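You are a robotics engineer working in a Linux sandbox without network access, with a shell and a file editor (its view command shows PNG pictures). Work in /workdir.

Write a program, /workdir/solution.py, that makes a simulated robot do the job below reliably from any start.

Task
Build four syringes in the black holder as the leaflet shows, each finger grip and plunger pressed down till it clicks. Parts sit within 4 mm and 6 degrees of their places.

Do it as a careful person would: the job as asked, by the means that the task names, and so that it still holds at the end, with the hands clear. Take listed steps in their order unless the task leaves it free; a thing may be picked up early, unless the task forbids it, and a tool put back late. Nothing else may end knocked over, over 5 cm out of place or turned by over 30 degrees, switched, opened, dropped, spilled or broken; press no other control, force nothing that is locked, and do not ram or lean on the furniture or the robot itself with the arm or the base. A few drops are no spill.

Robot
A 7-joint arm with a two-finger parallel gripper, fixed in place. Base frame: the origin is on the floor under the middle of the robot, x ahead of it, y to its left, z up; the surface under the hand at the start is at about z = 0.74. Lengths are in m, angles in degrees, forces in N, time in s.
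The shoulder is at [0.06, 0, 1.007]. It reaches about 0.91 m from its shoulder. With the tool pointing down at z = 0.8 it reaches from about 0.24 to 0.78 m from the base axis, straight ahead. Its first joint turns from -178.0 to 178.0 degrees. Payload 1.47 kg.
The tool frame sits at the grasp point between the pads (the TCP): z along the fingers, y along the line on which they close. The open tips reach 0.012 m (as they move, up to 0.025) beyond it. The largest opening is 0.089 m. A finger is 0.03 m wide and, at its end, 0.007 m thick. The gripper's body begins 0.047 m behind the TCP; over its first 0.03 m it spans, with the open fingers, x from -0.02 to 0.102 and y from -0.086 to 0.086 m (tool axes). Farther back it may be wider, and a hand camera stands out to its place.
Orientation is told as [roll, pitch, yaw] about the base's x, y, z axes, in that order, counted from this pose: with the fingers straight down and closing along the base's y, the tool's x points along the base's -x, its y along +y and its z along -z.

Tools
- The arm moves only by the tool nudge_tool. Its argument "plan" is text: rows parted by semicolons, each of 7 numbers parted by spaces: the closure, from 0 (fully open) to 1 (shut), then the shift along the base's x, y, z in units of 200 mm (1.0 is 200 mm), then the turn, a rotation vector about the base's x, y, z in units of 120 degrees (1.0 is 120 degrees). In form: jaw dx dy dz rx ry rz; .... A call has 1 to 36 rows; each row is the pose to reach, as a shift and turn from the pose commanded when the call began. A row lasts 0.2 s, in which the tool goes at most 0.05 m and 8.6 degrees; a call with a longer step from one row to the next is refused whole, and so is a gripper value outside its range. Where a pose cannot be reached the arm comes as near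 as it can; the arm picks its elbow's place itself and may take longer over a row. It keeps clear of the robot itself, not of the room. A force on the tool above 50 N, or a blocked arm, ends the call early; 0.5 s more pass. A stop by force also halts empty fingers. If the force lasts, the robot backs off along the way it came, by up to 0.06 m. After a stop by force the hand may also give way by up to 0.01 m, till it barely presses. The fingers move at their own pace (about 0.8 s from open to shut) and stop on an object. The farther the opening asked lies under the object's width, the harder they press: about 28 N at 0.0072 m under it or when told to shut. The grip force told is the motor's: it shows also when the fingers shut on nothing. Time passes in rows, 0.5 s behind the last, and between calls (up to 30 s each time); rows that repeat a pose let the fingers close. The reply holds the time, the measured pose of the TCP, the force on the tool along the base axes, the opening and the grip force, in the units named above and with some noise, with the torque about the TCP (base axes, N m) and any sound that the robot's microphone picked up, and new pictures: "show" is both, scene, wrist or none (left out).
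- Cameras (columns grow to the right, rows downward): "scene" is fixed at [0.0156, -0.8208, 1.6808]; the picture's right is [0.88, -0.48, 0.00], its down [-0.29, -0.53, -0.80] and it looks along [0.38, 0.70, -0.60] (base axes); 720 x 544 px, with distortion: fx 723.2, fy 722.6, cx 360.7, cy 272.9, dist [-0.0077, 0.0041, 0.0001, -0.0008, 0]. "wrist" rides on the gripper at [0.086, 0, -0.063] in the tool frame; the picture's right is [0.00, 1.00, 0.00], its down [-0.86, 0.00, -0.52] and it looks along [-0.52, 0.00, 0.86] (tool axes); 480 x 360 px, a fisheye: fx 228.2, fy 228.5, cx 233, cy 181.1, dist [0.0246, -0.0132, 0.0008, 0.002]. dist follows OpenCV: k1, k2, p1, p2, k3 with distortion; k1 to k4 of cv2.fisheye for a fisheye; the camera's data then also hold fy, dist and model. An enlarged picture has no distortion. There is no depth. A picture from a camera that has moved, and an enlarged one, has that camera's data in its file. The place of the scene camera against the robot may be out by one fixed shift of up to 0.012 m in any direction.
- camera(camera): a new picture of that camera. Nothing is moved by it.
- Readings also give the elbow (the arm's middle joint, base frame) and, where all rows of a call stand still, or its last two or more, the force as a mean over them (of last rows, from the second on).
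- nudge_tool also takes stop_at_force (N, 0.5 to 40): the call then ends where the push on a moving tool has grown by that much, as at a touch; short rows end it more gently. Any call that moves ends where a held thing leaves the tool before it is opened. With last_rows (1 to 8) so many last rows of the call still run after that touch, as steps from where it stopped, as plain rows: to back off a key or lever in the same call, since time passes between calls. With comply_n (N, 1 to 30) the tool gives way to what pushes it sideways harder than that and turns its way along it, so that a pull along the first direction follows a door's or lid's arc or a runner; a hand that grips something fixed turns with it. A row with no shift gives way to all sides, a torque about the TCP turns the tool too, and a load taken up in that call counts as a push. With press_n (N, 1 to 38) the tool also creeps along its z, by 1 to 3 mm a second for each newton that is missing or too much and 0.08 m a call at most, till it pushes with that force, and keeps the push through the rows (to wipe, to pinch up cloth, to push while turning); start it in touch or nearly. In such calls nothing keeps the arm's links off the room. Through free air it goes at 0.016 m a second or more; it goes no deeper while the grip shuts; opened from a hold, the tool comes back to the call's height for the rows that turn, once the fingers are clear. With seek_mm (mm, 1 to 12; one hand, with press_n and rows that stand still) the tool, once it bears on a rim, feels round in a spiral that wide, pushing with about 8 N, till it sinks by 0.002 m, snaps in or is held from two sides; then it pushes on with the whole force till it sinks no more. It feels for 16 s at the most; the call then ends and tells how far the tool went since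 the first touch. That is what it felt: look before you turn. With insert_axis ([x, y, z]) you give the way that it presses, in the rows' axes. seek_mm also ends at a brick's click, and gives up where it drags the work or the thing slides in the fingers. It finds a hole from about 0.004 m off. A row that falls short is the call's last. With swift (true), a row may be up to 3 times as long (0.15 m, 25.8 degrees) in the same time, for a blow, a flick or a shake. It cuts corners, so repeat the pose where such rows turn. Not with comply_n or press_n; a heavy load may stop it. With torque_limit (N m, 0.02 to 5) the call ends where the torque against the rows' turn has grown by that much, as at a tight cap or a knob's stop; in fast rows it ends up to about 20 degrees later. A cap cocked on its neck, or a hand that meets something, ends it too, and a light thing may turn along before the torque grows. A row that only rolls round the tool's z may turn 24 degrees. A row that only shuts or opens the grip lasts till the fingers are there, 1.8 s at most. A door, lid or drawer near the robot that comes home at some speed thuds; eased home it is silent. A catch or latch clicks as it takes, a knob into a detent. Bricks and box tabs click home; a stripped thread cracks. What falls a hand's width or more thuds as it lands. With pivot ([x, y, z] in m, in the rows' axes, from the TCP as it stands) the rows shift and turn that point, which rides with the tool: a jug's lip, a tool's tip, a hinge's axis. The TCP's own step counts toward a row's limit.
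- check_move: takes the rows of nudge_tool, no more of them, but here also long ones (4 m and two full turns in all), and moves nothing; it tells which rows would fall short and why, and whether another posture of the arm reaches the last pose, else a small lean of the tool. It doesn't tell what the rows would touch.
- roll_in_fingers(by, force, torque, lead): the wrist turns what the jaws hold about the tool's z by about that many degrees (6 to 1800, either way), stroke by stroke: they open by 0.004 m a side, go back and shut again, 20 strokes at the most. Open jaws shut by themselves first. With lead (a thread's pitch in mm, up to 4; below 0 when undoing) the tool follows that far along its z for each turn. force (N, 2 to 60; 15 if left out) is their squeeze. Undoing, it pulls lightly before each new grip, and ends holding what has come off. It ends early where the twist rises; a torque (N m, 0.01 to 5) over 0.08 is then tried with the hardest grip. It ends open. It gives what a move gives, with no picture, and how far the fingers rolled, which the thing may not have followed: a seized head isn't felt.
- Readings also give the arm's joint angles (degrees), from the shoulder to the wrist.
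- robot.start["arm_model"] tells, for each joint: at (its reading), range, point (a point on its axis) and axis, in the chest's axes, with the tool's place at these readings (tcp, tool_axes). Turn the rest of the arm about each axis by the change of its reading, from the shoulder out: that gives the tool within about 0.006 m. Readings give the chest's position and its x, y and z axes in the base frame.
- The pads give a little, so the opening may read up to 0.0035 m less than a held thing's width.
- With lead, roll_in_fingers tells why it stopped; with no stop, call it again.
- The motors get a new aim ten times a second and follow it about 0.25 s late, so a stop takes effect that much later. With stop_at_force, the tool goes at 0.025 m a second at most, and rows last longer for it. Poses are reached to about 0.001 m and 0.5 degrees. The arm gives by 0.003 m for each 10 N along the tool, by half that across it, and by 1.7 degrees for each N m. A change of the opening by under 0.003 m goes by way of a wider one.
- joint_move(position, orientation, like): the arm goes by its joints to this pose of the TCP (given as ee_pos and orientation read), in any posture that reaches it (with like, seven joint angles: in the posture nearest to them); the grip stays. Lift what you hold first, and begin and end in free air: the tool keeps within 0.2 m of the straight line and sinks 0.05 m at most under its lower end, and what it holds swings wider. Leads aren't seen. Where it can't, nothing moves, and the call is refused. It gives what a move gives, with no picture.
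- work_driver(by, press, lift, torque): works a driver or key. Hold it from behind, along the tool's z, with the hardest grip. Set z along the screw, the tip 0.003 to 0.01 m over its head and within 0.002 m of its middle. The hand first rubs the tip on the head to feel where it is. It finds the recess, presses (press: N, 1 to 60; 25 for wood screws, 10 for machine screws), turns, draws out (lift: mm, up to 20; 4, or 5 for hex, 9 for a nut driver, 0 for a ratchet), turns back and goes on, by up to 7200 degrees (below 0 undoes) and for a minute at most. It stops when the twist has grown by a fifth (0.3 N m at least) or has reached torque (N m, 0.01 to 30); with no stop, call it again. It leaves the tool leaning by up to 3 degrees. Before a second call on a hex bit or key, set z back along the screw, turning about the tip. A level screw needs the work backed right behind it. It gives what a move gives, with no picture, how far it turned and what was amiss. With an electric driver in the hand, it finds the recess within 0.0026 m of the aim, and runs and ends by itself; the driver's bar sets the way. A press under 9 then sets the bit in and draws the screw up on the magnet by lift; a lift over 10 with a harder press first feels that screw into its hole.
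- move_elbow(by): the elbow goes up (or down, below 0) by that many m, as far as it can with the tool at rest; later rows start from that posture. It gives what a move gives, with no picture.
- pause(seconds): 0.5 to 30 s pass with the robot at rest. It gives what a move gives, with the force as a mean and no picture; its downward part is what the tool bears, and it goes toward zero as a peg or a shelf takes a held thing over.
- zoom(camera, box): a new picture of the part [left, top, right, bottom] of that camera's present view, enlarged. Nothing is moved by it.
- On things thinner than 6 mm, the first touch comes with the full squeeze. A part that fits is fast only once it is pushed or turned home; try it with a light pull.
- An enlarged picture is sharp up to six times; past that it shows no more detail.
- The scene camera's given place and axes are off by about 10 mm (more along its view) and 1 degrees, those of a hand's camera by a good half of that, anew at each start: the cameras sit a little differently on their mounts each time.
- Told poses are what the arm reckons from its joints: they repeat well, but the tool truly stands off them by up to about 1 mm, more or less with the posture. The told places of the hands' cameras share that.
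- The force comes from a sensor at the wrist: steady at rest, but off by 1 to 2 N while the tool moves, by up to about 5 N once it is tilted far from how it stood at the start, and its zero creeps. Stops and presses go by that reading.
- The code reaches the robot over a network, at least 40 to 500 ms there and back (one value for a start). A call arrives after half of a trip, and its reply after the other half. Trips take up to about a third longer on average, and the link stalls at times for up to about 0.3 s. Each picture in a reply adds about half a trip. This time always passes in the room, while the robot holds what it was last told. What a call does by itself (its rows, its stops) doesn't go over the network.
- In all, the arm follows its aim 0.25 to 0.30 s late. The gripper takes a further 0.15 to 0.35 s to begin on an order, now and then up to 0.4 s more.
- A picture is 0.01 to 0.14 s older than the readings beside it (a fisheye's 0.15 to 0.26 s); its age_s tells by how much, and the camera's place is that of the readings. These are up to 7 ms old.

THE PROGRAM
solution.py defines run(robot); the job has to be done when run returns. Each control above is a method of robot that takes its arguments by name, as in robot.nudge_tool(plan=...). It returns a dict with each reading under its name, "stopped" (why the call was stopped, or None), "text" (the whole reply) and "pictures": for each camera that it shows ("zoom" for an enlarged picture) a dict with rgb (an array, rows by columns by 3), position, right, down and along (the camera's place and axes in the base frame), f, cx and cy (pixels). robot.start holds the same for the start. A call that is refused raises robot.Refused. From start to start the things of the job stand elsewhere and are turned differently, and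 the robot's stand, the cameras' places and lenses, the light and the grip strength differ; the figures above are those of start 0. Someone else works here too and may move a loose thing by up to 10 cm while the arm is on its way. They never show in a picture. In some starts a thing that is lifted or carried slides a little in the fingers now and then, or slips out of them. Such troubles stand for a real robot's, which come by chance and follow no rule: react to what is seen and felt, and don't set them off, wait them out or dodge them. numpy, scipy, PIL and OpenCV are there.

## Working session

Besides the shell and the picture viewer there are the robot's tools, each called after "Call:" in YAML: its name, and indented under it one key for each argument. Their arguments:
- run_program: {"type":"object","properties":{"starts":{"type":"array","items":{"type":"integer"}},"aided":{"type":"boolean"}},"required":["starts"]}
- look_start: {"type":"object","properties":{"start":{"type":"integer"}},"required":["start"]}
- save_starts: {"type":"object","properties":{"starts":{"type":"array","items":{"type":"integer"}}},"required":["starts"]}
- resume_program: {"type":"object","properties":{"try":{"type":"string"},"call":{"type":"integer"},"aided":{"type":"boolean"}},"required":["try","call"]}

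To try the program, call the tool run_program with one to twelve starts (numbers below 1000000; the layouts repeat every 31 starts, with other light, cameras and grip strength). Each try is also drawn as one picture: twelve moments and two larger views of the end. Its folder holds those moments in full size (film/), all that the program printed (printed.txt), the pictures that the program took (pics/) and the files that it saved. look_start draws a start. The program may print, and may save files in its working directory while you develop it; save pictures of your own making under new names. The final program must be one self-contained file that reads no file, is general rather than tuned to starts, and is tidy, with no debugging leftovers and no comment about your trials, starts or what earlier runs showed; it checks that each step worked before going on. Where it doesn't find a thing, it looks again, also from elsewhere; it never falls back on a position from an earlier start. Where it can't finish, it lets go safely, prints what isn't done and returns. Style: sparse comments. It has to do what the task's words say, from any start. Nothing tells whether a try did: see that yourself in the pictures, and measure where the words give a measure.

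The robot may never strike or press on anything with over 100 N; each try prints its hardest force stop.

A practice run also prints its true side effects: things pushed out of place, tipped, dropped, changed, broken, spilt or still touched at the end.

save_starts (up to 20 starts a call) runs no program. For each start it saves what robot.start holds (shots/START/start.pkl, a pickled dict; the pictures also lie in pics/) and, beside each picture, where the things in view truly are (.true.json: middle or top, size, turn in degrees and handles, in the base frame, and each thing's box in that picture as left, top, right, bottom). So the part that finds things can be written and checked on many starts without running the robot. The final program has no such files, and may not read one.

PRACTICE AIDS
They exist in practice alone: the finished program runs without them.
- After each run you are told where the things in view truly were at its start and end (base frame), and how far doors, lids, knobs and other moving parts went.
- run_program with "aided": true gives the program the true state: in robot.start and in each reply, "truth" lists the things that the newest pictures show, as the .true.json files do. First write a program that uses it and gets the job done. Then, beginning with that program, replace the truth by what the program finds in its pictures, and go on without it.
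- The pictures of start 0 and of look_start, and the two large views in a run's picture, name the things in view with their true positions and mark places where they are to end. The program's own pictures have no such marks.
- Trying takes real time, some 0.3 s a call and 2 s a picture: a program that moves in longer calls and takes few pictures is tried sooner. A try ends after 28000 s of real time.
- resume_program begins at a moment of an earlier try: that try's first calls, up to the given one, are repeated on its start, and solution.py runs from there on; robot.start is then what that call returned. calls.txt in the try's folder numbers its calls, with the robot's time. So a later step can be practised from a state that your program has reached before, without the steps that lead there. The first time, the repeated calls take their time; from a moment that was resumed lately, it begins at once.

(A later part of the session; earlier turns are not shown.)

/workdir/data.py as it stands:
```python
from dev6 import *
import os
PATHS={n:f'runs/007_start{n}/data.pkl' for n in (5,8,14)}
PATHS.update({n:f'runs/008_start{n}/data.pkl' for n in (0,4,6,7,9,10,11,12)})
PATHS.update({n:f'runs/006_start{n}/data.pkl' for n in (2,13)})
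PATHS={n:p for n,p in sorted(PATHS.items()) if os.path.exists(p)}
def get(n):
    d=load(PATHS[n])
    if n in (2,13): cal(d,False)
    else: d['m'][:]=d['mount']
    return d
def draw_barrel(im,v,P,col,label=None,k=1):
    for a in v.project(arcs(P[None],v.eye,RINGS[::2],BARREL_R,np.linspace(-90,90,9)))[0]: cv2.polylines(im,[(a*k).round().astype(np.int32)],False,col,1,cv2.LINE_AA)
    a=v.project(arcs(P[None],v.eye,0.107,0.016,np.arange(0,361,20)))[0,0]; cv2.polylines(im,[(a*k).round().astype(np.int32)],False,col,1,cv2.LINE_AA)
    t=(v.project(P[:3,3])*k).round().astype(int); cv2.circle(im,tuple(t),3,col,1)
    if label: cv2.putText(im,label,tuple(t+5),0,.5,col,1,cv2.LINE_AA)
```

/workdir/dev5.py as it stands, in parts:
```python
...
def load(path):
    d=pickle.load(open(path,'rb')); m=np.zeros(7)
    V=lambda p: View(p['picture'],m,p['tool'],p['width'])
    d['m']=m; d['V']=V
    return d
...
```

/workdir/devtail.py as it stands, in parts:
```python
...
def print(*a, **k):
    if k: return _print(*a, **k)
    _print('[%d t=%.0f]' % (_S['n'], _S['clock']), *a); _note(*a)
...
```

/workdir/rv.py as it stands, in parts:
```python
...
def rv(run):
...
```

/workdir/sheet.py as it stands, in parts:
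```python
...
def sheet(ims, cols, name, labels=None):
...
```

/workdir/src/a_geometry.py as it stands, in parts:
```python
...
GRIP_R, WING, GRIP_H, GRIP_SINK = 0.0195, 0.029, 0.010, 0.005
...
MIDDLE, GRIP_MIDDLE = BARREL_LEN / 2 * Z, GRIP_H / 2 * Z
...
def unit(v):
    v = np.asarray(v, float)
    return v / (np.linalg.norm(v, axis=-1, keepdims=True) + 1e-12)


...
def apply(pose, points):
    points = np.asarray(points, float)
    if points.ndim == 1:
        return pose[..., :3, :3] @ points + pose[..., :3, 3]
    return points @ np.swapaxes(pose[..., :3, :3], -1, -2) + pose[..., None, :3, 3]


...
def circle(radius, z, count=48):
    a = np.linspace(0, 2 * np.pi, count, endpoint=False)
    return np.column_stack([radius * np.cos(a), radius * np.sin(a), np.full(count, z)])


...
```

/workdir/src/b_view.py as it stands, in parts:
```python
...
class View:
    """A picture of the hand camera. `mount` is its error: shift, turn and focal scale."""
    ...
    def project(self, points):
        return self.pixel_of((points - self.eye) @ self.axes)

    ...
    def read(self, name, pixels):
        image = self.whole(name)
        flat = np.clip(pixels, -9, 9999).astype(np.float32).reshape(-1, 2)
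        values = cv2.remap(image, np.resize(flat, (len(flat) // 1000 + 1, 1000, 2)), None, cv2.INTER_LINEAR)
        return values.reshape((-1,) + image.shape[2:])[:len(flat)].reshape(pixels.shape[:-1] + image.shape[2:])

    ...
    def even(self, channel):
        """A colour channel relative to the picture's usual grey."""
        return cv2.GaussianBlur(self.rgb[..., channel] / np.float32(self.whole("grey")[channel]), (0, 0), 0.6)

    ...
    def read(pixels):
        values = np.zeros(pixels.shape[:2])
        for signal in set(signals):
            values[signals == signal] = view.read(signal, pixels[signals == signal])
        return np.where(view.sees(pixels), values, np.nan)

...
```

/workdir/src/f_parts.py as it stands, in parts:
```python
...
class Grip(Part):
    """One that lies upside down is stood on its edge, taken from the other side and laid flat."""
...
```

Call:
run_program:
  starts: [62,76,98,101,104,107]
  aided: true

```text
start 62: the program ran to its end; ended at 962 s after 507 calls; force stops 0; side effects: none; picture: runs/015_start62/film.png
truly, at the start (base frame, m): glass barrel middle [0.515, 0.351, 0.793], turned 159.0 degrees; glass barrel middle [0.588, 0.23, 0.793], turned -63.0 degrees; glass barrel middle [0.689, 0.377, 0.793], turned 24.0 degrees; glass barrel middle [0.454, 0.164, 0.752], turned 38.0 degrees; finger grip middle [0.446, 0.086, 0.745], turned 12.0 degrees; plunger middle [0.613, -0.199, 0.807], turned -58.0 degrees; finger grip middle [0.438, 0.42, 0.745], turned 143.0 degrees; plunger middle [0.64, -0.242, 0.807], turned -38.0 degrees; finger grip middle [0.32, 0.109, 0.745], turned -79.0 degrees; plunger middle [0.666, -0.284, 0.807], turned -18.0 degrees; finger grip middle [0.642, 0.142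, 0.745], turned 28.0 degrees; plunger middle [0.692, -0.327, 0.807], turned 2.0 degrees; plunger stand middle [0.653, -0.263, 0.755], turned 32.0 degrees
truly, at the end (base frame, m): glass barrel middle [0.538, 0.218, 0.801], turned 98.0 degrees; glass barrel middle [0.538, -0.102, 0.801], turned -153.0 degrees; glass barrel middle [0.538, -0.037, 0.802], turned -62.0 degrees; glass barrel middle [0.538, 0.153, 0.801], turned -110.0 degrees; finger grip middle [0.538, 0.153, 0.855], turned 90.0 degrees; plunger middle [0.538, 0.218, 0.83], turned -10.0 degrees; finger grip middle [0.538, -0.102, 0.855], turned 90.0 degrees; plunger middle [0.538, -0.102, 0.83], turned 37.0 degrees; finger grip middle [0.538, -0.037, 0.855], turned 92.0 degrees; plunger middle [0.538, 0.153, 0.83], turned -78.0 degrees; finger grip middle [0.538, 0.218, 0.855], turned -90.0 degrees; plunger middle [0.538, -0.037, 0.83], turned 62.0 degrees; barrel stand middle [0.608, 0.358, 0.767], turned 0.0 degrees; leaflet middle [0.815, 0.11, 0.873], turned -87.0 degrees
[179 t=348] ASIDE barrel
[214 t=417] INJECT misread 1
[256 t=493] nudge_tool stopped in row 13: the held thing left the tool; the commanded pose is now the measured one | heard thud
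[256 t=493] Setback: stopped in row 13: the held thing left the tool; the commanded pose is now the measured one.
[277 t=508] looked around for finger grip
[345 t=658] ASIDE finger grip
[352 t=673] seen -0.00 [0.3506 0.3772 0.7695] tilt 90.1 err [ 2. -1.  0.] ttilt 90
[352 t=673] INJECT misread 2
[372 t=712] ASIDE finger grip
[507 t=962] All four syringes are built.
[507 t=962] real 1115 cpu 52 pics 133 MB 291

start 76: the program ran to its end; ended at 948 s after 513 calls; force stops 0; side effects: none; picture: runs/015_start76/film.png
truly, at the start (base frame, m): glass barrel middle [0.694, -0.012, 0.793], turned -161.0 degrees; glass barrel middle [0.821, -0.013, 0.793], turned 138.0 degrees; glass barrel middle [0.585, -0.031, 0.793], turned -145.0 degrees; glass barrel middle [0.616, -0.203, 0.759], turned 43.0 degrees; finger grip middle [0.643, -0.294, 0.745], turned -16.0 degrees; plunger middle [0.511, -0.497, 0.807], turned -112.0 degrees; finger grip middle [0.701, -0.22, 0.745], turned 1.0 degrees; plunger middle [0.493, -0.543, 0.807], turned -92.0 degrees; finger grip middle [0.27, -0.348, 0.745], turned -23.0 degrees; plunger middle [0.474, -0.59, 0.807], turned -72.0 degrees; finger grip middle [0.431, -0.315, 0.745], turned -83.0 degrees; plunger middle [0.455, -0.636, 0.807], turned -52.0 degrees; plunger stand middle [0.483, -0.566, 0.755], turned -22.0 degrees
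truly, at the end (base frame, m): glass barrel middle [0.531, -0.3, 0.801], turned -42.0 degrees; glass barrel middle [0.712, -0.12, 0.801], turned 137.0 degrees; glass barrel middle [0.485, -0.346, 0.801], turned -139.0 degrees; glass barrel middle [0.665, -0.166, 0.802], turned -55.0 degrees; finger grip middle [0.531, -0.3, 0.855], turned -136.0 degrees; plunger middle [0.531, -0.3, 0.83], turned 143.0 degrees; finger grip middle [0.712, -0.12, 0.855], turned -135.0 degrees; plunger middle [0.666, -0.166, 0.83], turned -2.0 degrees; finger grip middle [0.485, -0.346, 0.855], turned 45.0 degrees; plunger middle [0.712, -0.12, 0.83], turned -12.0 degrees; finger grip middle [0.666, -0.166, 0.855], turned 47.0 degrees; plunger middle [0.485, -0.346, 0.83], turned 8.0 degrees
[115 t=219] ASIDE finger grip
[211 t=403] INJECT misread 1
[236 t=453] Setback: a finger grip did not go in.
[244 t=464] Setback: a finger grip did not go in.
[271 t=513] Setback: a finger grip did not go in.
[322 t=603] ASIDE finger grip
[329 t=618] seen -0.01 [0.5408 0.0651 0.7695] tilt 90.3 err [-0.  0.  0.] ttilt 90
[329 t=618] INJECT misread 2
[350 t=663] ASIDE finger grip
[372 t=702] Setback: a finger grip did not go in.
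[400 t=745] CORRECTED finger grip astray 0.9 mm 0.1 deg
[513 t=948] All four syringes are built.
[513 t=948] real 1107 cpu 53 pics 120 MB 281

start 98: the program ran to its end; ended at 1158 s after 602 calls; force stops 0; side effects: none; picture: runs/015_start98/film.png
truly, at the start (base frame, m): glass barrel middle [0.464, 0.133, 0.793], turned 19.0 degrees; glass barrel middle [0.553, 0.36, 0.793], turned -17.0 degrees; glass barrel middle [0.469, 0.281, 0.753], turned 140.0 degrees; glass barrel middle [0.552, 0.512, 0.793], turned -152.0 degrees; finger grip middle [0.508, 0.346, 0.745], turned -20.0 degrees; plunger middle [0.651, -0.197, 0.807], turned -86.0 degrees; finger grip middle [0.386, 0.255, 0.745], turned 104.0 degrees; plunger middle [0.655, -0.247, 0.807], turned -66.0 degrees; finger grip middle [0.656, 0.137, 0.745], turned 168.0 degrees; plunger middle [0.658, -0.297, 0.807], turned -46.0 degrees; finger grip middle [0.424, -0.188, 0.745], turned -40.0 degrees; plunger middle [0.662, -0.347, 0.807], turned -26.0 degrees; barrel stand middle [0.605, 0.358, 0.767], turned 4.0 degrees
truly, at the end (base frame, m): glass barrel middle [0.538, -0.037, 0.801], turned -41.0 degrees; glass barrel middle [0.537, -0.102, 0.801], turned -151.0 degrees; glass barrel middle [0.538, 0.218, 0.801], turned -150.0 degrees; glass barrel middle [0.538, 0.153, 0.801], turned -137.0 degrees; finger grip middle [0.538, -0.102, 0.855], turned 90.0 degrees; plunger middle [0.538, 0.153, 0.83], turned -176.0 degrees; finger grip middle [0.538, -0.037, 0.855], turned -90.0 degrees; plunger middle [0.538, -0.102, 0.83], turned -51.0 degrees; finger grip middle [0.538, 0.153, 0.855], turned 90.0 degrees; plunger middle [0.538, 0.218, 0.83], turned 29.0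 degrees; finger grip middle [0.538, 0.218, 0.855], turned 89.0 degrees; plunger middle [0.538, -0.037, 0.83], turned 79.0 degrees; barrel stand middle [0.605, 0.358, 0.767], turned 4.0 degrees
[184 t=358] INJECT misread 1
[277 t=542] ASIDE finger grip
[284 t=557] seen -1.00 [0.3634 0.3917 0.745 ] tilt 180.0 err [-2. -0.  0.] ttilt 180
[294 t=576] Setback: a finger grip is not where it was.
[299 t=584] seen -1.00 [0.3638 0.3917 0.745 ] tilt 180.0 err [-1. -0.  0.] ttilt 180
[319 t=624] ASIDE finger grip
[326 t=638] seen -0.00 [0.3476 0.3778 0.7691] tilt 90.1 err [-1. -0.  0.] ttilt 90
[326 t=638] INJECT misread 2
[346 t=678] ASIDE finger grip
[368 t=720] Setback: a finger grip did not go in.
[376 t=731] Setback: a finger grip did not go in.
[384 t=742] Setback: a finger grip did not go in.
[393 t=760] Setback: a finger grip did not go in.
[401 t=772] Setback: a finger grip did not go in.
[411 t=792] ASIDE finger grip
[415 t=798] seen -1.00 [0.3769 0.3481 0.745 ] tilt 180.0 err [-1.  0.  0.] ttilt 180
[435 t=838] ASIDE finger grip
[442 t=852] seen -0.01 [0.3171 0.4079 0.7692] tilt 90.4 err [-1. -0.  0.] ttilt 90
[463 t=895] ASIDE finger grip
[602 t=1158] All four syringes are built.
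[602 t=1158] real 1314 cpu 59 pics 137 MB 278

start 101: the program ran to its end; ended at 791 s after 438 calls; force stops 0; side effects: none; picture: runs/015_start101/film.png
truly, at the start (base frame, m): glass barrel middle [0.584, 0.2, 0.793], turned 64.0 degrees; glass barrel middle [0.492, 0.417, 0.793], turned 40.0 degrees; glass barrel middle [0.624, 0.353, 0.793], turned 70.0 degrees; glass barrel middle [0.468, 0.334, 0.793], turned 71.0 degrees; finger grip middle [0.426, 0.296, 0.745], turned 3.0 degrees; plunger middle [0.648, -0.218, 0.807], turned -95.0 degrees; finger grip middle [0.436, 0.052, 0.745], turned -40.0 degrees; plunger middle [0.644, -0.268, 0.807], turned -75.0 degrees; finger grip middle [0.346, 0.057, 0.745], turned -35.0 degrees; plunger middle [0.64, -0.318, 0.807], turned -55.0 degrees; finger grip middle [0.655, 0.168, 0.745], turned 46.0 degrees; plunger middle [0.635, -0.368, 0.807], turned -35.0 degrees; barrel stand middle [0.57, 0.379, 0.767], turned 4.0 degrees
truly, at the end (base frame, m): glass barrel middle [0.538, 0.153, 0.801], turned 108.0 degrees; glass barrel middle [0.538, -0.102, 0.801], turned 45.0 degrees; glass barrel middle [0.538, -0.037, 0.801], turned 145.0 degrees; glass barrel middle [0.538, 0.218, 0.801], turned -14.0 degrees; finger grip middle [0.538, -0.037, 0.855], turned 90.0 degrees; plunger middle [0.538, 0.218, 0.83], turned -65.0 degrees; finger grip middle [0.538, 0.153, 0.855], turned -90.0 degrees; plunger middle [0.538, -0.102, 0.83], turned -165.0 degrees; finger grip middle [0.538, -0.102, 0.855], turned -90.0 degrees; plunger middle [0.538, -0.037, 0.83], turned 35.0 degrees; finger grip middle [0.538, 0.218, 0.855], turned -89.0 degrees; plunger middle [0.538, 0.153, 0.83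], turned -65.0 degrees; barrel stand middle [0.57, 0.379, 0.767], turned 4.0 degrees; leaflet middle [0.821, 0.111, 0.873], turned -95.0 degrees
[179 t=318] INJECT misread 1
[273 t=492] ASIDE finger grip
[280 t=506] seen -0.01 [0.3782 0.3465 0.7697] tilt 90.3 err [ 0. -2.  1.] ttilt 90
[280 t=506] INJECT misread 2
[300 t=545] ASIDE finger grip
[438 t=791] All four syringes are built.
[438 t=791] real 941 cpu 47 pics 110 MB 279

start 104: the program ran to its end; ended at 954 s after 553 calls; force stops 0; side effects: none; picture: runs/015_start104/film.png
truly, at the start (base frame, m): glass barrel middle [0.666, 0.464, 0.793], turned 38.0 degrees; glass barrel middle [0.51, 0.386, 0.793], turned 39.0 degrees; glass barrel middle [0.518, -0.024, 0.759], turned -47.0 degrees; glass barrel middle [0.427, -0.055, 0.793], turned 9.0 degrees; finger grip middle [0.265, -0.053, 0.745], turned -80.0 degrees; plunger middle [0.546, -0.261, 0.807], turned -70.0 degrees; finger grip middle [0.625, -0.091, 0.745], turned 118.0 degrees; plunger middle [0.563, -0.308, 0.807], turned -50.0 degrees; finger grip middle [0.411, 0.225, 0.745], turned -178.0 degrees; plunger middle [0.581, -0.355, 0.807], turned -30.0 degrees; finger grip middle [0.691, -0.224, 0.745], turned -113.0 degrees; plunger middle [0.598, -0.402, 0.807], turned -10.0 degrees
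truly, at the end (base frame, m): glass barrel middle [0.538, 0.168, 0.801], turned 143.0 degrees; glass barrel middle [0.538, -0.152, 0.801], turned -22.0 degrees; glass barrel middle [0.538, 0.103, 0.801], turned -176.0 degrees; glass barrel middle [0.538, -0.087, 0.801], turned 85.0 degrees; finger grip middle [0.538, -0.152, 0.855], turned -91.0 degrees; plunger middle [0.538, -0.087, 0.83], turned -21.0 degrees; finger grip middle [0.538, -0.087, 0.855], turned 90.0 degrees; plunger middle [0.538, 0.103, 0.83], turned 25.0 degrees; finger grip middle [0.538, 0.168, 0.855], turned 90.0 degrees; plunger middle [0.538, 0.168, 0.83], turned -104.0 degrees; finger grip middle [0.538, 0.103, 0.855], turned -91.0 degrees; plunger middle [0.538, -0.152, 0.83], turned 50.0 degrees; barrel stand middle [0.608, 0.308, 0.767], turned 0.0 degrees; leaflet middle [0.814, 0.056, 0.873], turned -91.0 degrees
[122 t=220] nudge_tool stopped in row 7: the held thing left the tool; the commanded pose is now the measured one | heard None
[122 t=220] Setback: stopped in row 7: the held thing left the tool; the commanded pose is now the measured one.
[143 t=234] looked around for barrel
[205 t=355] nudge_tool stopped in row 7: the held thing left the tool; the commanded pose is now the measured one | heard None
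[205 t=355] Setback: stopped in row 7: the held thing left the tool; the commanded pose is now the measured one.
[228 t=369] looked around for barrel
[254 t=427] ASIDE barrel
[291 t=496] INJECT misread 1
[381 t=652] ASIDE finger grip
[388 t=667] seen -0.00 [ 0.3477 -0.3915  0.7695] tilt 90.2 err [-0.  0.  1.] ttilt 90
[388 t=667] INJECT misread 2
[409 t=708] ASIDE finger grip
[432 t=750] Setback: a finger grip did not go in.
[553 t=954] All four syringes are built.
[553 t=954] real 1161 cpu 70 pics 157 MB 322

start 107: the program ran to its end; ended at 860 s after 471 calls; force stops 0; side effects: none; picture: runs/015_start107/film.png
truly, at the start (base frame, m): glass barrel middle [0.694, -0.012, 0.793], turned -161.0 degrees; glass barrel middle [0.821, -0.013, 0.793], turned 138.0 degrees; glass barrel middle [0.585, -0.031, 0.793], turned -145.0 degrees; glass barrel middle [0.616, -0.203, 0.759], turned 43.0 degrees; finger grip middle [0.643, -0.294, 0.745], turned -16.0 degrees; plunger middle [0.511, -0.497, 0.807], turned -112.0 degrees; finger grip middle [0.701, -0.22, 0.745], turned 1.0 degrees; plunger middle [0.493, -0.543, 0.807], turned -92.0 degrees; finger grip middle [0.27, -0.348, 0.745], turned -23.0 degrees; plunger middle [0.474, -0.59, 0.807], turned -72.0 degrees; finger grip middle [0.431, -0.315, 0.745], turned -83.0 degrees; plunger middle [0.455, -0.636, 0.807], turned -52.0 degrees
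truly, at the end (base frame, m): glass barrel middle [0.531, -0.301, 0.801], turned 110.0 degrees; glass barrel middle [0.711, -0.12, 0.802], turned 96.0 degrees; glass barrel middle [0.485, -0.347, 0.801], turned -160.0 degrees; glass barrel middle [0.666, -0.166, 0.802], turned -49.0 degrees; finger grip middle [0.666, -0.166, 0.855], turned -135.0 degrees; plunger middle [0.666, -0.166, 0.83], turned -52.0 degrees; finger grip middle [0.485, -0.347, 0.855], turned 44.0 degrees; plunger middle [0.711, -0.12, 0.83], turned 13.0 degrees; finger grip middle [0.711, -0.12, 0.855], turned -133.0 degrees; plunger middle [0.485, -0.347, 0.83], turned 168.0 degrees; finger grip middle [0.531, -0.301, 0.855], turned 44.0 degrees; plunger middle [0.531, -0.301, 0.83], turned 8.0 degrees
[111 t=209] ASIDE finger grip
[203 t=372] INJECT misread 1
[267 t=491] Setback: a finger grip did not go in.
[275 t=502] Setback: a finger grip did not go in.
[305 t=555] ASIDE finger grip
[312 t=570] seen -0.00 [0.5421 0.1062 0.7699] tilt 90.1 err [-1.  0.  1.] ttilt 90
[312 t=570] INJECT misread 2
[333 t=614] ASIDE finger grip
[471 t=860] All four syringes are built.
[471 t=860] real 1011 cpu 47 pics 115 MB 279
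```

```bash
cd /workdir; for s in 98 62 101; do echo == $s; grep '^## ' runs/015_start$s/calls.log | grep -E 'orient|INJECT|ASIDE|PICKED finger|did not|Setback' | cut -c1-170; done
```

```text
== 98
## [184 t=358]   orient 1.00 [0.6547 0.1365 0.745 ] tilt 0.0 err [-1. -1.  0.] ttilt 0
## [184 t=358] INJECT misread 1
## [187 t=363]   orient 1.00 [0.3845 0.2553 0.745 ] tilt 0.0 err [-1.  0.  0.] ttilt 0
## [190 t=367]   orient 1.00 [0.5067 0.3459 0.745 ] tilt 0.0 err [-1. -0.  0.] ttilt 0
## [193 t=374]   orient 1.00 [ 0.4227 -0.1877  0.745 ] tilt 0.0 err [-1.  0.  0.] ttilt 0
## [203 t=393] PICKED finger grip swing -0.0 roll 0.0 at [ 0.   0.  25.6] w 39/59 width 0.0389 q [ 42.  12.  -4. 141.   2.  27. -67.]
## [225 t=437] PICKED finger grip swing -0.0 roll 0.0 at [ 0.   0.  25.6] w 39/59 width 0.0389 q [  26.   34.   12.  105.  -11.   42. -116.]
## [246 t=477] PICKED finger grip swing -0.0 roll 0.0 at [ 0.   0.  25.6] w 39/59 width 0.0381 q [  3.  13. -29. 141.  14.  28. -14.]
## [267 t=520] PICKED finger grip swing -146.0 roll 0.0 at [ 8.2  0.  16.1] w 58/78 width 0.0583 q [ 21.  42. -21.  98.  64.  54.  59.]
## [277 t=542] ASIDE finger grip
## [284 t=557]   orient -1.00 [0.3634 0.3917 0.745 ] tilt 180.0 err [-2. -0.  0.] ttilt 180
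## [294 t=576] Setback: a finger grip is not where it was.
## [299 t=584]   orient -1.00 [0.3638 0.3917 0.745 ] tilt 180.0 err [-1. -0.  0.] ttilt 180
## [309 t=602] PICKED finger grip swing -146.0 roll 0.0 at [ 8.2  0.  18.8] w 39/59 width 0.0389 q [ 59.  49. -12.  79.  11.  87.  -0.]
## [319 t=624] ASIDE finger grip
## [326 t=638]   orient -0.00 [0.3476 0.3778 0.7691] tilt 90.1 err [-1. -0.  0.] ttilt 90
## [326 t=638] INJECT misread 2
## [336 t=656] PICKED finger grip swing -60.0 roll 0.0 at [-12.3   0.   22.5] w 39/59 width 0.0389 q [ 37.  35.   7. 101.  17.  68.  33.]
## [346 t=678] ASIDE finger grip
## [350 t=686]   orient 1.00 [0.3459 0.377  0.745 ] tilt 0.0 err [-1. -1.  0.] ttilt 180
## [360 t=702] PICKED finger grip swing -0.0 roll 0.0 at [ 0.   0.  25.6] w 39/59 width 0.0389 q [ 52.  21.   1. 128.  -0.  32.  82.]
## [368 t=720] Setback: a finger grip did not go in.
## [376 t=731] Setback: a finger grip did not go in.
## [384 t=742] Setback: a finger grip did not go in.
## [393 t=760] Setback: a finger grip did not go in.
## [401 t=772] Setback: a finger grip did not go in.
## [411 t=792] ASIDE finger grip
## [415 t=798]   orient -1.00 [0.3769 0.3481 0.745 ] tilt 180.0 err [-1.  0.  0.] ttilt 180
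## [425 t=816] PICKED finger grip swing -146.0 roll 0.0 at [ 8.2  0.  18.8] w 39/59 width 0.0389 q [ 44.  43.   8.  88. -10.  83.  -4.]
## [435 t=838] ASIDE finger grip
## [442 t=852]   orient -0.01 [0.3171 0.4079 0.7692] tilt 90.4 err [-1. -0.  0.] ttilt 90
## [452 t=870] PICKED finger grip swing -60.0 roll 0.0 at [-12.3   0.   22.5] w 39/59 width 0.0389 q [ 32.  20.  36. 132. -72.  41. -55.]
## [463 t=895] ASIDE finger grip
## [467 t=904]   orient 1.00 [0.2572 0.4377 0.745 ] tilt 0.0 err [-1. -0.  0.] ttilt 0
## [478 t=926] PICKED finger grip swing -0.0 roll 0.0 at [ 0.   0.  25.6] w 39/59 width 0.0389 q [ 30.  26.  35. 125. -26.  36. -66.]
== 62
## [179 t=348] ASIDE barrel
## [214 t=417]   orient 1.00 [0.4474 0.0856 0.7455] tilt 0.0 err [ 1. -0.  0.] ttilt 0
## [214 t=417] INJECT misread 1
## [217 t=422]   orient 1.00 [0.4398 0.4198 0.7455] tilt 0.0 err [ 2. -0.  0.] ttilt 0
## [220 t=428]   orient 1.00 [0.321  0.109  0.7455] tilt 0.0 err [ 1. -0.  0.] ttilt 0
## [223 t=432]   orient 1.00 [0.6434 0.1413 0.7455] tilt 0.0 err [ 1. -1.  0.] ttilt 0
## [233 t=450] PICKED finger grip swing -0.0 roll 0.0 at [ 0.   0.  25.6] w 39/59 width 0.0388 q [ 77.  40. -33. 104.  29.  46.  67.]
## [254 t=489] PICKED finger grip swing -0.0 roll 0.0 at [ 0.   0.  25.6] w 39/59 width 0.0388 q [ 91. -26. -80. 163. -52.  33. -42.]
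## [256 t=493] Setback: stopped in row 13: the held thing left the tool; the commanded pose is now the measured one.
## [280 t=517]   orient 1.00 [0.2005 0.2116 0.7455] tilt 0.0 err [ 1. -0.  0.] ttilt 0
## [290 t=538] PICKED finger grip swing -0.0 roll 0.0 at [ 0.   0.  25.6] w 39/59 width 0.0388 q [ 40.  45. -32.  94.  29.  49. -65.]
## [310 t=575] PICKED finger grip swing -0.0 roll 0.0 at [ 0.   0.  25.6] w 39/59 width 0.0388 q [115. -32. -74. 168. -58.  36.   4.]
## [331 t=619] PICKED finger grip swing -146.0 roll 0.0 at [ 8.2  0.  18.8] w 39/59 width 0.0376 q [ 101.  -49.  -98.  157. -123.   50.  -76.]
## [345 t=658] ASIDE finger grip
## [352 t=673]   orient -0.00 [0.3506 0.3772 0.7695] tilt 90.1 err [ 2. -1.  0.] ttilt 90
## [352 t=673] INJECT misread 2
## [362 t=691] PICKED finger grip swing 34.0 roll 0.0 at [13.8  0.  27.1] w 39/59 width 0.0388 q [ 47.  40.  -2. 156. -13. -72.  -3.]
## [372 t=712] ASIDE finger grip
## [376 t=720]   orient 1.00 [0.3487 0.3789 0.7455] tilt 0.0 err [ 1. -0.  0.] ttilt 0
## [386 t=739] PICKED finger grip swing -0.0 roll 0.0 at [ 0.   0.  25.6] w 39/59 width 0.0388 q [ 42.  21.  11. 127.  -7.  32.  88.]
== 101
## [179 t=318]   orient 1.00 [0.4362 0.051  0.7457] tilt 0.0 err [ 0. -1.  1.] ttilt 0
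## [179 t=318] INJECT misread 1
## [182 t=321]   orient 1.00 [0.346  0.0561 0.7457] tilt 0.0 err [ 0. -1.  1.] ttilt 0
## [185 t=326]   orient 1.00 [0.4256 0.2945 0.7457] tilt 0.0 err [-0. -2.  1.] ttilt 0
## [188 t=331]   orient 1.00 [0.6544 0.167  0.7457] tilt 0.0 err [-1. -1.  1.] ttilt 0
## [198 t=347] PICKED finger grip swing -0.0 roll 0.0 at [ 0.   0.  25.6] w 39/59 width 0.0377 q [  9.  -7.   2. 165.   1.  21.  29.]
## [219 t=384] PICKED finger grip swing -0.0 roll 0.0 at [ 0.   0.  25.6] w 39/59 width 0.0377 q [  17.   21.   22.  129.  -15.   32. -117.]
## [241 t=426] PICKED finger grip swing -0.0 roll 0.0 at [ 0.   0.  25.6] w 39/59 width 0.0389 q [ -0.  44.  20.  90. -19.  49. -51.]
## [262 t=468] PICKED finger grip swing -146.0 roll 0.0 at [ 8.2  0.  18.8] w 39/59 width 0.0389 q [ 11.   5.   4. 153. -88.  27. -42.]
## [273 t=492] ASIDE finger grip
## [280 t=506]   orient -0.01 [0.3782 0.3465 0.7697] tilt 90.3 err [ 0. -2.  1.] ttilt 90
## [280 t=506] INJECT misread 2
## [290 t=525] PICKED finger grip swing -60.0 roll 0.0 at [-12.3   0.   22.5] w 39/59 width 0.0389 q [ 17.  29.  47. 125. -66.  59. -41.]
## [300 t=545] ASIDE finger grip
## [304 t=552]   orient 1.00 [0.3175 0.4083 0.7457] tilt 0.0 err [-1. -1.  1.] ttilt 0
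## [315 t=572] PICKED finger grip swing -0.0 roll 0.0 at [ 0.   0.  25.6] w 39/59 width 0.0389 q [ 19.  28.  38. 124. -29.  37.  77.]
```

```bash
cd /workdir; cat rv.py; grep '^## ' runs/015_start98/calls.log | grep -E '\[(326|350|415|442) ' | cut -c1-170;  grep '^## ' runs/015_start62/calls.log | grep -E '\[(352) ' | cut -c1-170; grep '^## ' runs/015_start101/calls.log | grep -E '\[(280) ' | cut -c1-170
```

```text
from data import *
for f in sorted(glob.glob('/workdir/src/[f-i]_*.py')): exec(compile(open(f).read(), f, 'exec'))
def rv(run):
    V=[];F=[];info={}
    with open(f'/workdir/runs/{run}/views.pkl','rb') as f:
        while True:
            try: d=pickle.load(f)
            except Exception: break
            if 'picture' in d:
                v=View(d['picture'],d['mount'],d['tool'],d['width']); v.truth=d['truth']; v.call=d['call']; V.append(v)
            elif 'fit' in d: F.append(d)
            else: info.update(d)
    return V,F,info
KIND={k.name:k for k in KINDS}
def overlay(v,name,P):
    im=np.ascontiguousarray(v.rgb.copy())
    if name=='barrel': draw_barrel(im,v,P,(255,0,0)); return im
    return draw(v,GRIP_SHAPE if name=='finger grip' else PLUNGER_SHAPE,P,img=im)
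if __name__=='__main__':
    V,F,info=rv(sys.argv[1]); ims=[]; idx=[int(a) for a in sys.argv[2:]]
    for i in idx:
        fs=[f for f in F if i in f['views']]; im=overlay(V[i],fs[0]['fit'],fs[0]['pose']) if fs else V[i].rgb
        ims.append(cv2.resize(im,None,fx=400/max(im.shape),fy=400/max(im.shape),interpolation=cv2.INTER_AREA))
    sheet(ims,min(4,len(ims)),'v/a.png',idx)
## [326 t=638]   fit finger grip v[85, 86] ok q=1.00/1.00 [0.3476 0.3778 0.7691] tilt 90.1 err [-1. -0.  0.] ttilt 90
## [326 t=638]   orient -0.00 [0.3476 0.3778 0.7691] tilt 90.1 err [-1. -0.  0.] ttilt 90
## [326 t=638] seen -0.00 [0.3476 0.3778 0.7691] tilt 90.1 err [-1. -0.  0.] ttilt 90
## [326 t=638] INJECT misread 2
## [350 t=686]   fit finger grip v[90] ok q=1.00/1.00 [0.3459 0.377  0.745 ] tilt 0.0 err [-1. -1.  0.] ttilt 180
## [350 t=686]   orient 1.00 [0.3459 0.377  0.745 ] tilt 0.0 err [-1. -1.  0.] ttilt 180
## [415 t=798]   fit finger grip v[99] ok q=1.00/1.00 [0.3769 0.3481 0.745 ] tilt 0.0 err [-1.  0.  0.] ttilt 180
## [415 t=798]   orient -1.00 [0.3769 0.3481 0.745 ] tilt 180.0 err [-1.  0.  0.] ttilt 180
## [415 t=798] seen -1.00 [0.3769 0.3481 0.745 ] tilt 180.0 err [-1.  0.  0.] ttilt 180
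## [442 t=852]   fit finger grip v[103, 104] ok q=1.00/1.00 [0.3171 0.4079 0.7692] tilt 90.4 err [-1. -0.  0.] ttilt 90
## [442 t=852]   orient -0.01 [0.3171 0.4079 0.7692] tilt 90.4 err [-1. -0.  0.] ttilt 90
## [442 t=852] seen -0.01 [0.3171 0.4079 0.7692] tilt 90.4 err [-1. -0.  0.] ttilt 90
## [352 t=673]   fit finger grip v[99, 100] ok q=1.00/1.00 [0.3506 0.3772 0.7695] tilt 90.1 err [ 2. -1.  0.] ttilt 90
## [352 t=673]   orient -0.00 [0.3506 0.3772 0.7695] tilt 90.1 err [ 2. -1.  0.] ttilt 90
## [352 t=673] seen -0.00 [0.3506 0.3772 0.7695] tilt 90.1 err [ 2. -1.  0.] ttilt 90
## [352 t=673] INJECT misread 2
## [280 t=506]   fit finger grip v[76, 77] ok q=1.00/1.00 [0.3782 0.3465 0.7697] tilt 90.3 err [ 0. -2.  1.] ttilt 90
## [280 t=506]   orient -0.01 [0.3782 0.3465 0.7697] tilt 90.3 err [ 0. -2.  1.] ttilt 90
## [280 t=506] seen -0.01 [0.3782 0.3465 0.7697] tilt 90.3 err [ 0. -2.  1.] ttilt 90
## [280 t=506] INJECT misread 2
```

```bash
cd /workdir; cat > dev43.py <<'E'
from rv import *
import glob
rows=[]
for run in sorted(glob.glob('runs/01[135]_*')):
    V,F,info=rv(run.split('/')[1])
    for f in F:
        if f['fit']!='finger grip' or not f['ok'] or f['table'] is None: continue
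        P=f['pose']; mid=apply(P,GRIP_MIDDLE)
        if mid[2]>0.79: continue
        for i in f['views']:
            v=V[i]
            if np.linalg.norm(v.eye-mid)<0.2: continue
            T=[t for t in v.truth if t['name']=='finger grip']
            if not T: continue
            t=min(T,key=lambda t:np.linalg.norm(t['centre']-mid))
            facing=unit(v.eye-mid)@P[:3,2]
            pose=P if facing>0 else P@Grip.over
            near,far=(v.read('orange',v.project(apply(pose,circle(0.0075,z)))).mean() for z in (0.0075,0.0025))
            rows.append((run[5:],i,t['tilt'],abs(facing),near-far))
import collections
for r in rows:
    if r[2]>20 or not .58<r[3]<.93 or r[4]>0.05: print('%s v%d ttilt %s facing %.2f d %.3f'%r)
up=np.array([r[3:] for r in rows if r[2]<20]); print(len(up), np.percentile(up[:,0],[0,5,50,95,100]).round(2), np.percentile(up[:,1],[0,5,50,95,100]).round(3))
E
python3 dev43.py 2>&1 | tail -70
```

```text
013_start62 v109 ttilt 180 facing 0.86 d 0.225
013_start62 v131 ttilt 180 facing 0.86 d 0.211
013_start66 v97 ttilt 180 facing 0.88 d 0.202
013_start66 v124 ttilt 180 facing 0.88 d 0.206
013_start68 v122 ttilt 180 facing 0.88 d 0.205
013_start68 v145 ttilt 180 facing 0.86 d 0.216
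013_start69 v96 ttilt 180 facing 0.87 d 0.211
013_start76 v76 ttilt 180 facing 0.88 d 0.214
013_start76 v141 ttilt 180 facing 0.87 d 0.217
013_start76 v159 ttilt 180 facing 0.86 d 0.217
013_start76 v178 ttilt 180 facing 0.87 d 0.209
013_start76 v200 ttilt 180 facing 0.86 d 0.226
013_start76 v219 ttilt 180 facing 0.87 d 0.226
013_start76 v241 ttilt 180 facing 0.86 d 0.232
013_start76 v245 ttilt 180 facing 0.88 d 0.192
013_start76 v310 ttilt 180 facing 0.87 d 0.215
015_start101 v76 ttilt 90 facing 0.36 d 0.018
015_start101 v77 ttilt 90 facing 0.27 d 0.025
015_start104 v122 ttilt 90 facing 0.30 d 0.038
015_start104 v123 ttilt 90 facing 0.28 d 0.031
015_start107 v81 ttilt 90 facing 0.24 d 0.019
015_start107 v82 ttilt 90 facing 0.30 d 0.036
015_start62 v99 ttilt 90 facing 0.31 d 0.006
015_start62 v100 ttilt 90 facing 0.32 d 0.017
015_start76 v82 ttilt 90 facing 0.23 d 0.027
015_start76 v83 ttilt 90 facing 0.37 d 0.056
015_start98 v77 ttilt 180 facing 0.85 d 0.284
015_start98 v78 ttilt 180 facing 0.86 d 0.236
015_start98 v81 ttilt 180 facing 0.88 d 0.154
015_start98 v85 ttilt 90 facing 0.51 d -0.208
015_start98 v86 ttilt 90 facing 0.13 d -0.097
015_start98 v90 ttilt 180 facing 0.88 d 0.048
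015_start98 v99 ttilt 180 facing 0.88 d 0.175
015_start98 v103 ttilt 90 facing 0.50 d -0.192
015_start98 v104 ttilt 90 facing 0.05 d 0.004
102 [0.81 0.87 0.88 0.9  0.91] [-0.27  -0.226 -0.09  -0.017  0.027]
```

```bash
cd /workdir; cat > dev44.py <<'E'
from rv import *
import glob, pickle
out=[]
for run in sorted(glob.glob('runs/01[135]_*')):
    V,F,info=rv(run.split('/')[1])
    for f in F:
        if f['fit']!='finger grip' or not f['ok'] or f['table'] is None: continue
        P=f['pose']; mid=apply(P,GRIP_MIDDLE)
        if mid[2]>0.79: continue
        for i in f['views']:
            v=V[i]
            if np.linalg.norm(v.eye-mid)<0.2: continue
            T=[t for t in v.truth if t['name']=='finger grip']
            if not T: continue
            t=min(T,key=lambda t:np.linalg.norm(t['centre']-mid))
            out.append(dict(run=run[5:],i=i,tilt=t['tilt'],pose=P,picture=v.picture,mount=v.mount,tool=v.tool,width=v.width))
pickle.dump(out,open('sides.pkl','wb')); print(len(out))
E
python3 dev44.py
cat > dev45.py <<'E'
from rv import *
D=pickle.load(open('sides.pkl','rb'))
for d in D:
    v=d['v']=View(d['picture'],d['mount'],d['tool'],d['width']); P=d['pose']; mid=apply(P,GRIP_MIDDLE)
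    facing=unit(v.eye-mid)@P[:3,2]; d['P']=pose=P if facing>0 else P@Grip.over; d['facing']=abs(facing)
    near,far=(v.read('orange',v.project(apply(pose,circle(0.0075,z)))).mean() for z in (0.0075,0.0025)); d['d']=near-far
def crop(d):
    v=d['v']; c=v.project(apply(d['P'],GRIP_MIDDLE)); r=0.032*v.focal[0]/np.linalg.norm(v.eye-apply(d['P'],GRIP_MIDDLE))
    M=np.array([[130/r,0,130-c[0]*130/r],[0,130/r,130-c[1]*130/r]])
    return cv2.warpAffine(v.rgb,M,(260,260))
if __name__=='__main__':
    up=sorted([d for d in D if d['tilt']<20],key=lambda d:d['d']); fl=sorted([d for d in D if d['tilt']>160],key=lambda d:d['d'])
    sel=up[:2]+up[50:51]+up[-3:]+fl[:4]+fl[-2:]+[d for d in D if 60<d['tilt']<120][-6:]
    sheet([crop(d) for d in sel],6,'v/a.png',['%s %.2f'%(d['tilt'],d['d']) for d in sel])
E
python3 dev45.py
```

```text
137
```

View /workdir/v/a.png

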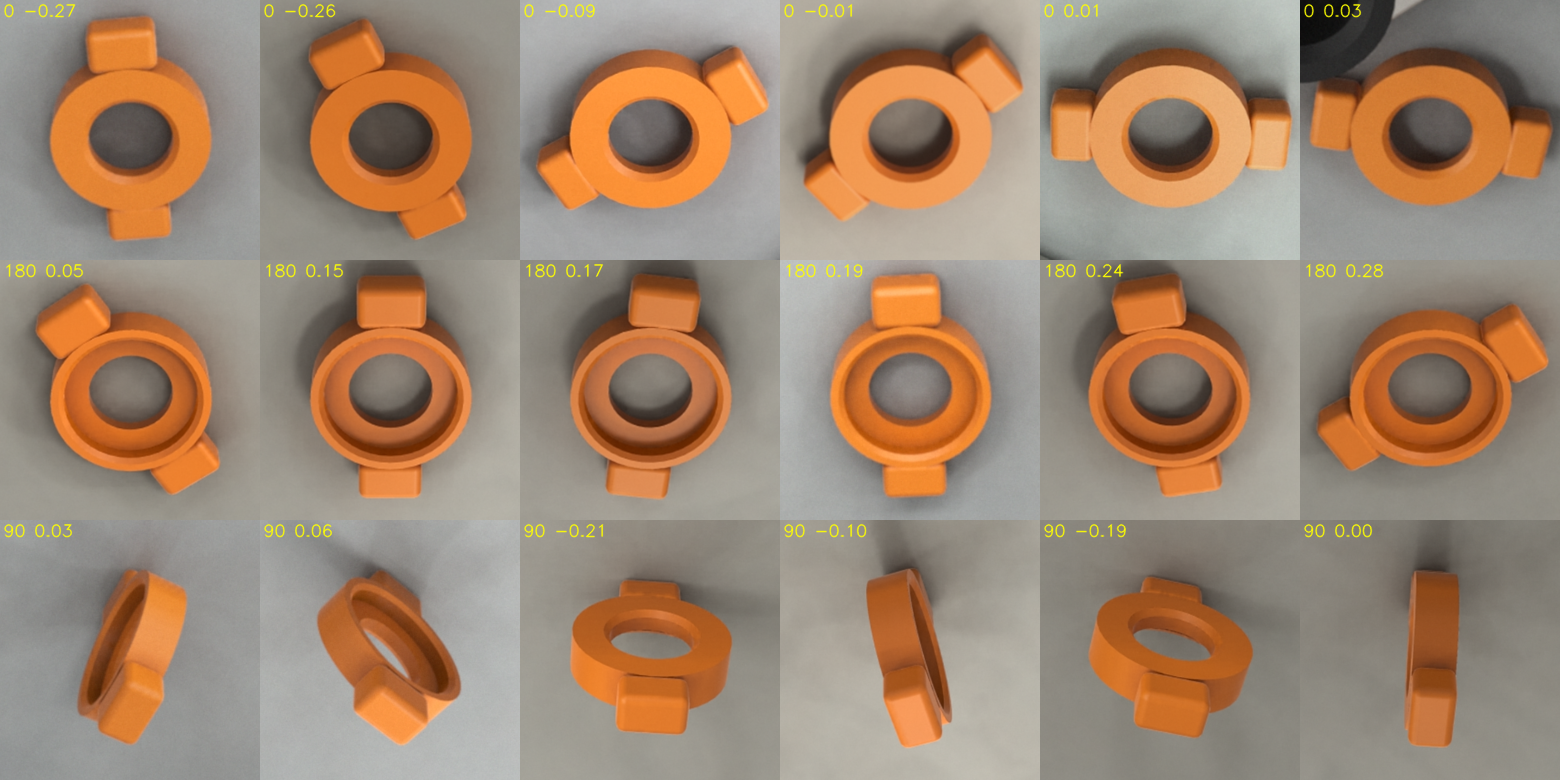

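```bash
cd /workdir; cat > dev46.py <<'E'
from dev45 import *
for d in D:
    v=d['v']; P=d['P']
    rings=np.array([circle(r,GRIP_H) for r in np.arange(0.0135,0.0183,0.0006)])
    val=v.read('pale',v.project(apply(P,rings.reshape(-1,3)).reshape(rings.shape)))
    v.maps['red']=np.log(v.even(0)+0.1)
    val2=v.read('red',v.project(apply(P,rings.reshape(-1,3)).reshape(rings.shape)))
    d['a']=np.median(np.ptp(val,axis=0)); d['b']=np.median(np.ptp(val2,axis=0))
for k in 'ab':
    print(k,'up',np.percentile([d[k] for d in D if d['tilt']<20],[0,50,95,100]).round(3),'flipped',np.percentile([d[k] for d in D if d['tilt']>160],[0,5,50,100]).round(3))
for d in D:
    if 60<d['tilt']<120: print(d['run'],d['i'],'%.2f a %.3f b %.3f'%(d['facing'],d['a'],d['b']))
sel=[d for d in D if 60<d['tilt']<120]
sheet([crop(d) for d in sel],7,'v/a.png',['%.2f %.2f'%(d['facing'],d['b']) for d in sel])
E
python3 dev46.py
```

```text
a up [0.014 0.028 0.053 0.065] flipped [0.398 0.438 0.636 0.994]
b up [0.002 0.008 0.014 0.018] flipped [0.309 0.316 0.375 0.434]
015_start101 76 0.36 a 0.599 b 0.244
015_start101 77 0.27 a 0.429 b 0.173
015_start104 122 0.30 a 0.519 b 0.253
015_start104 123 0.28 a 0.536 b 0.225
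015_start107 81 0.24 a 0.481 b 0.134
015_start107 82 0.30 a 0.422 b 0.204
015_start62 99 0.31 a 0.526 b 0.202
015_start62 100 0.32 a 0.549 b 0.275
015_start76 82 0.23 a 0.466 b 0.123
015_start76 83 0.37 a 0.493 b 0.203
015_start98 85 0.51 a 0.034 b 0.014
015_start98 86 0.13 a 0.706 b 0.205
015_start98 103 0.50 a 0.033 b 0.014
015_start98 104 0.05 a 0.111 b 0.046
```

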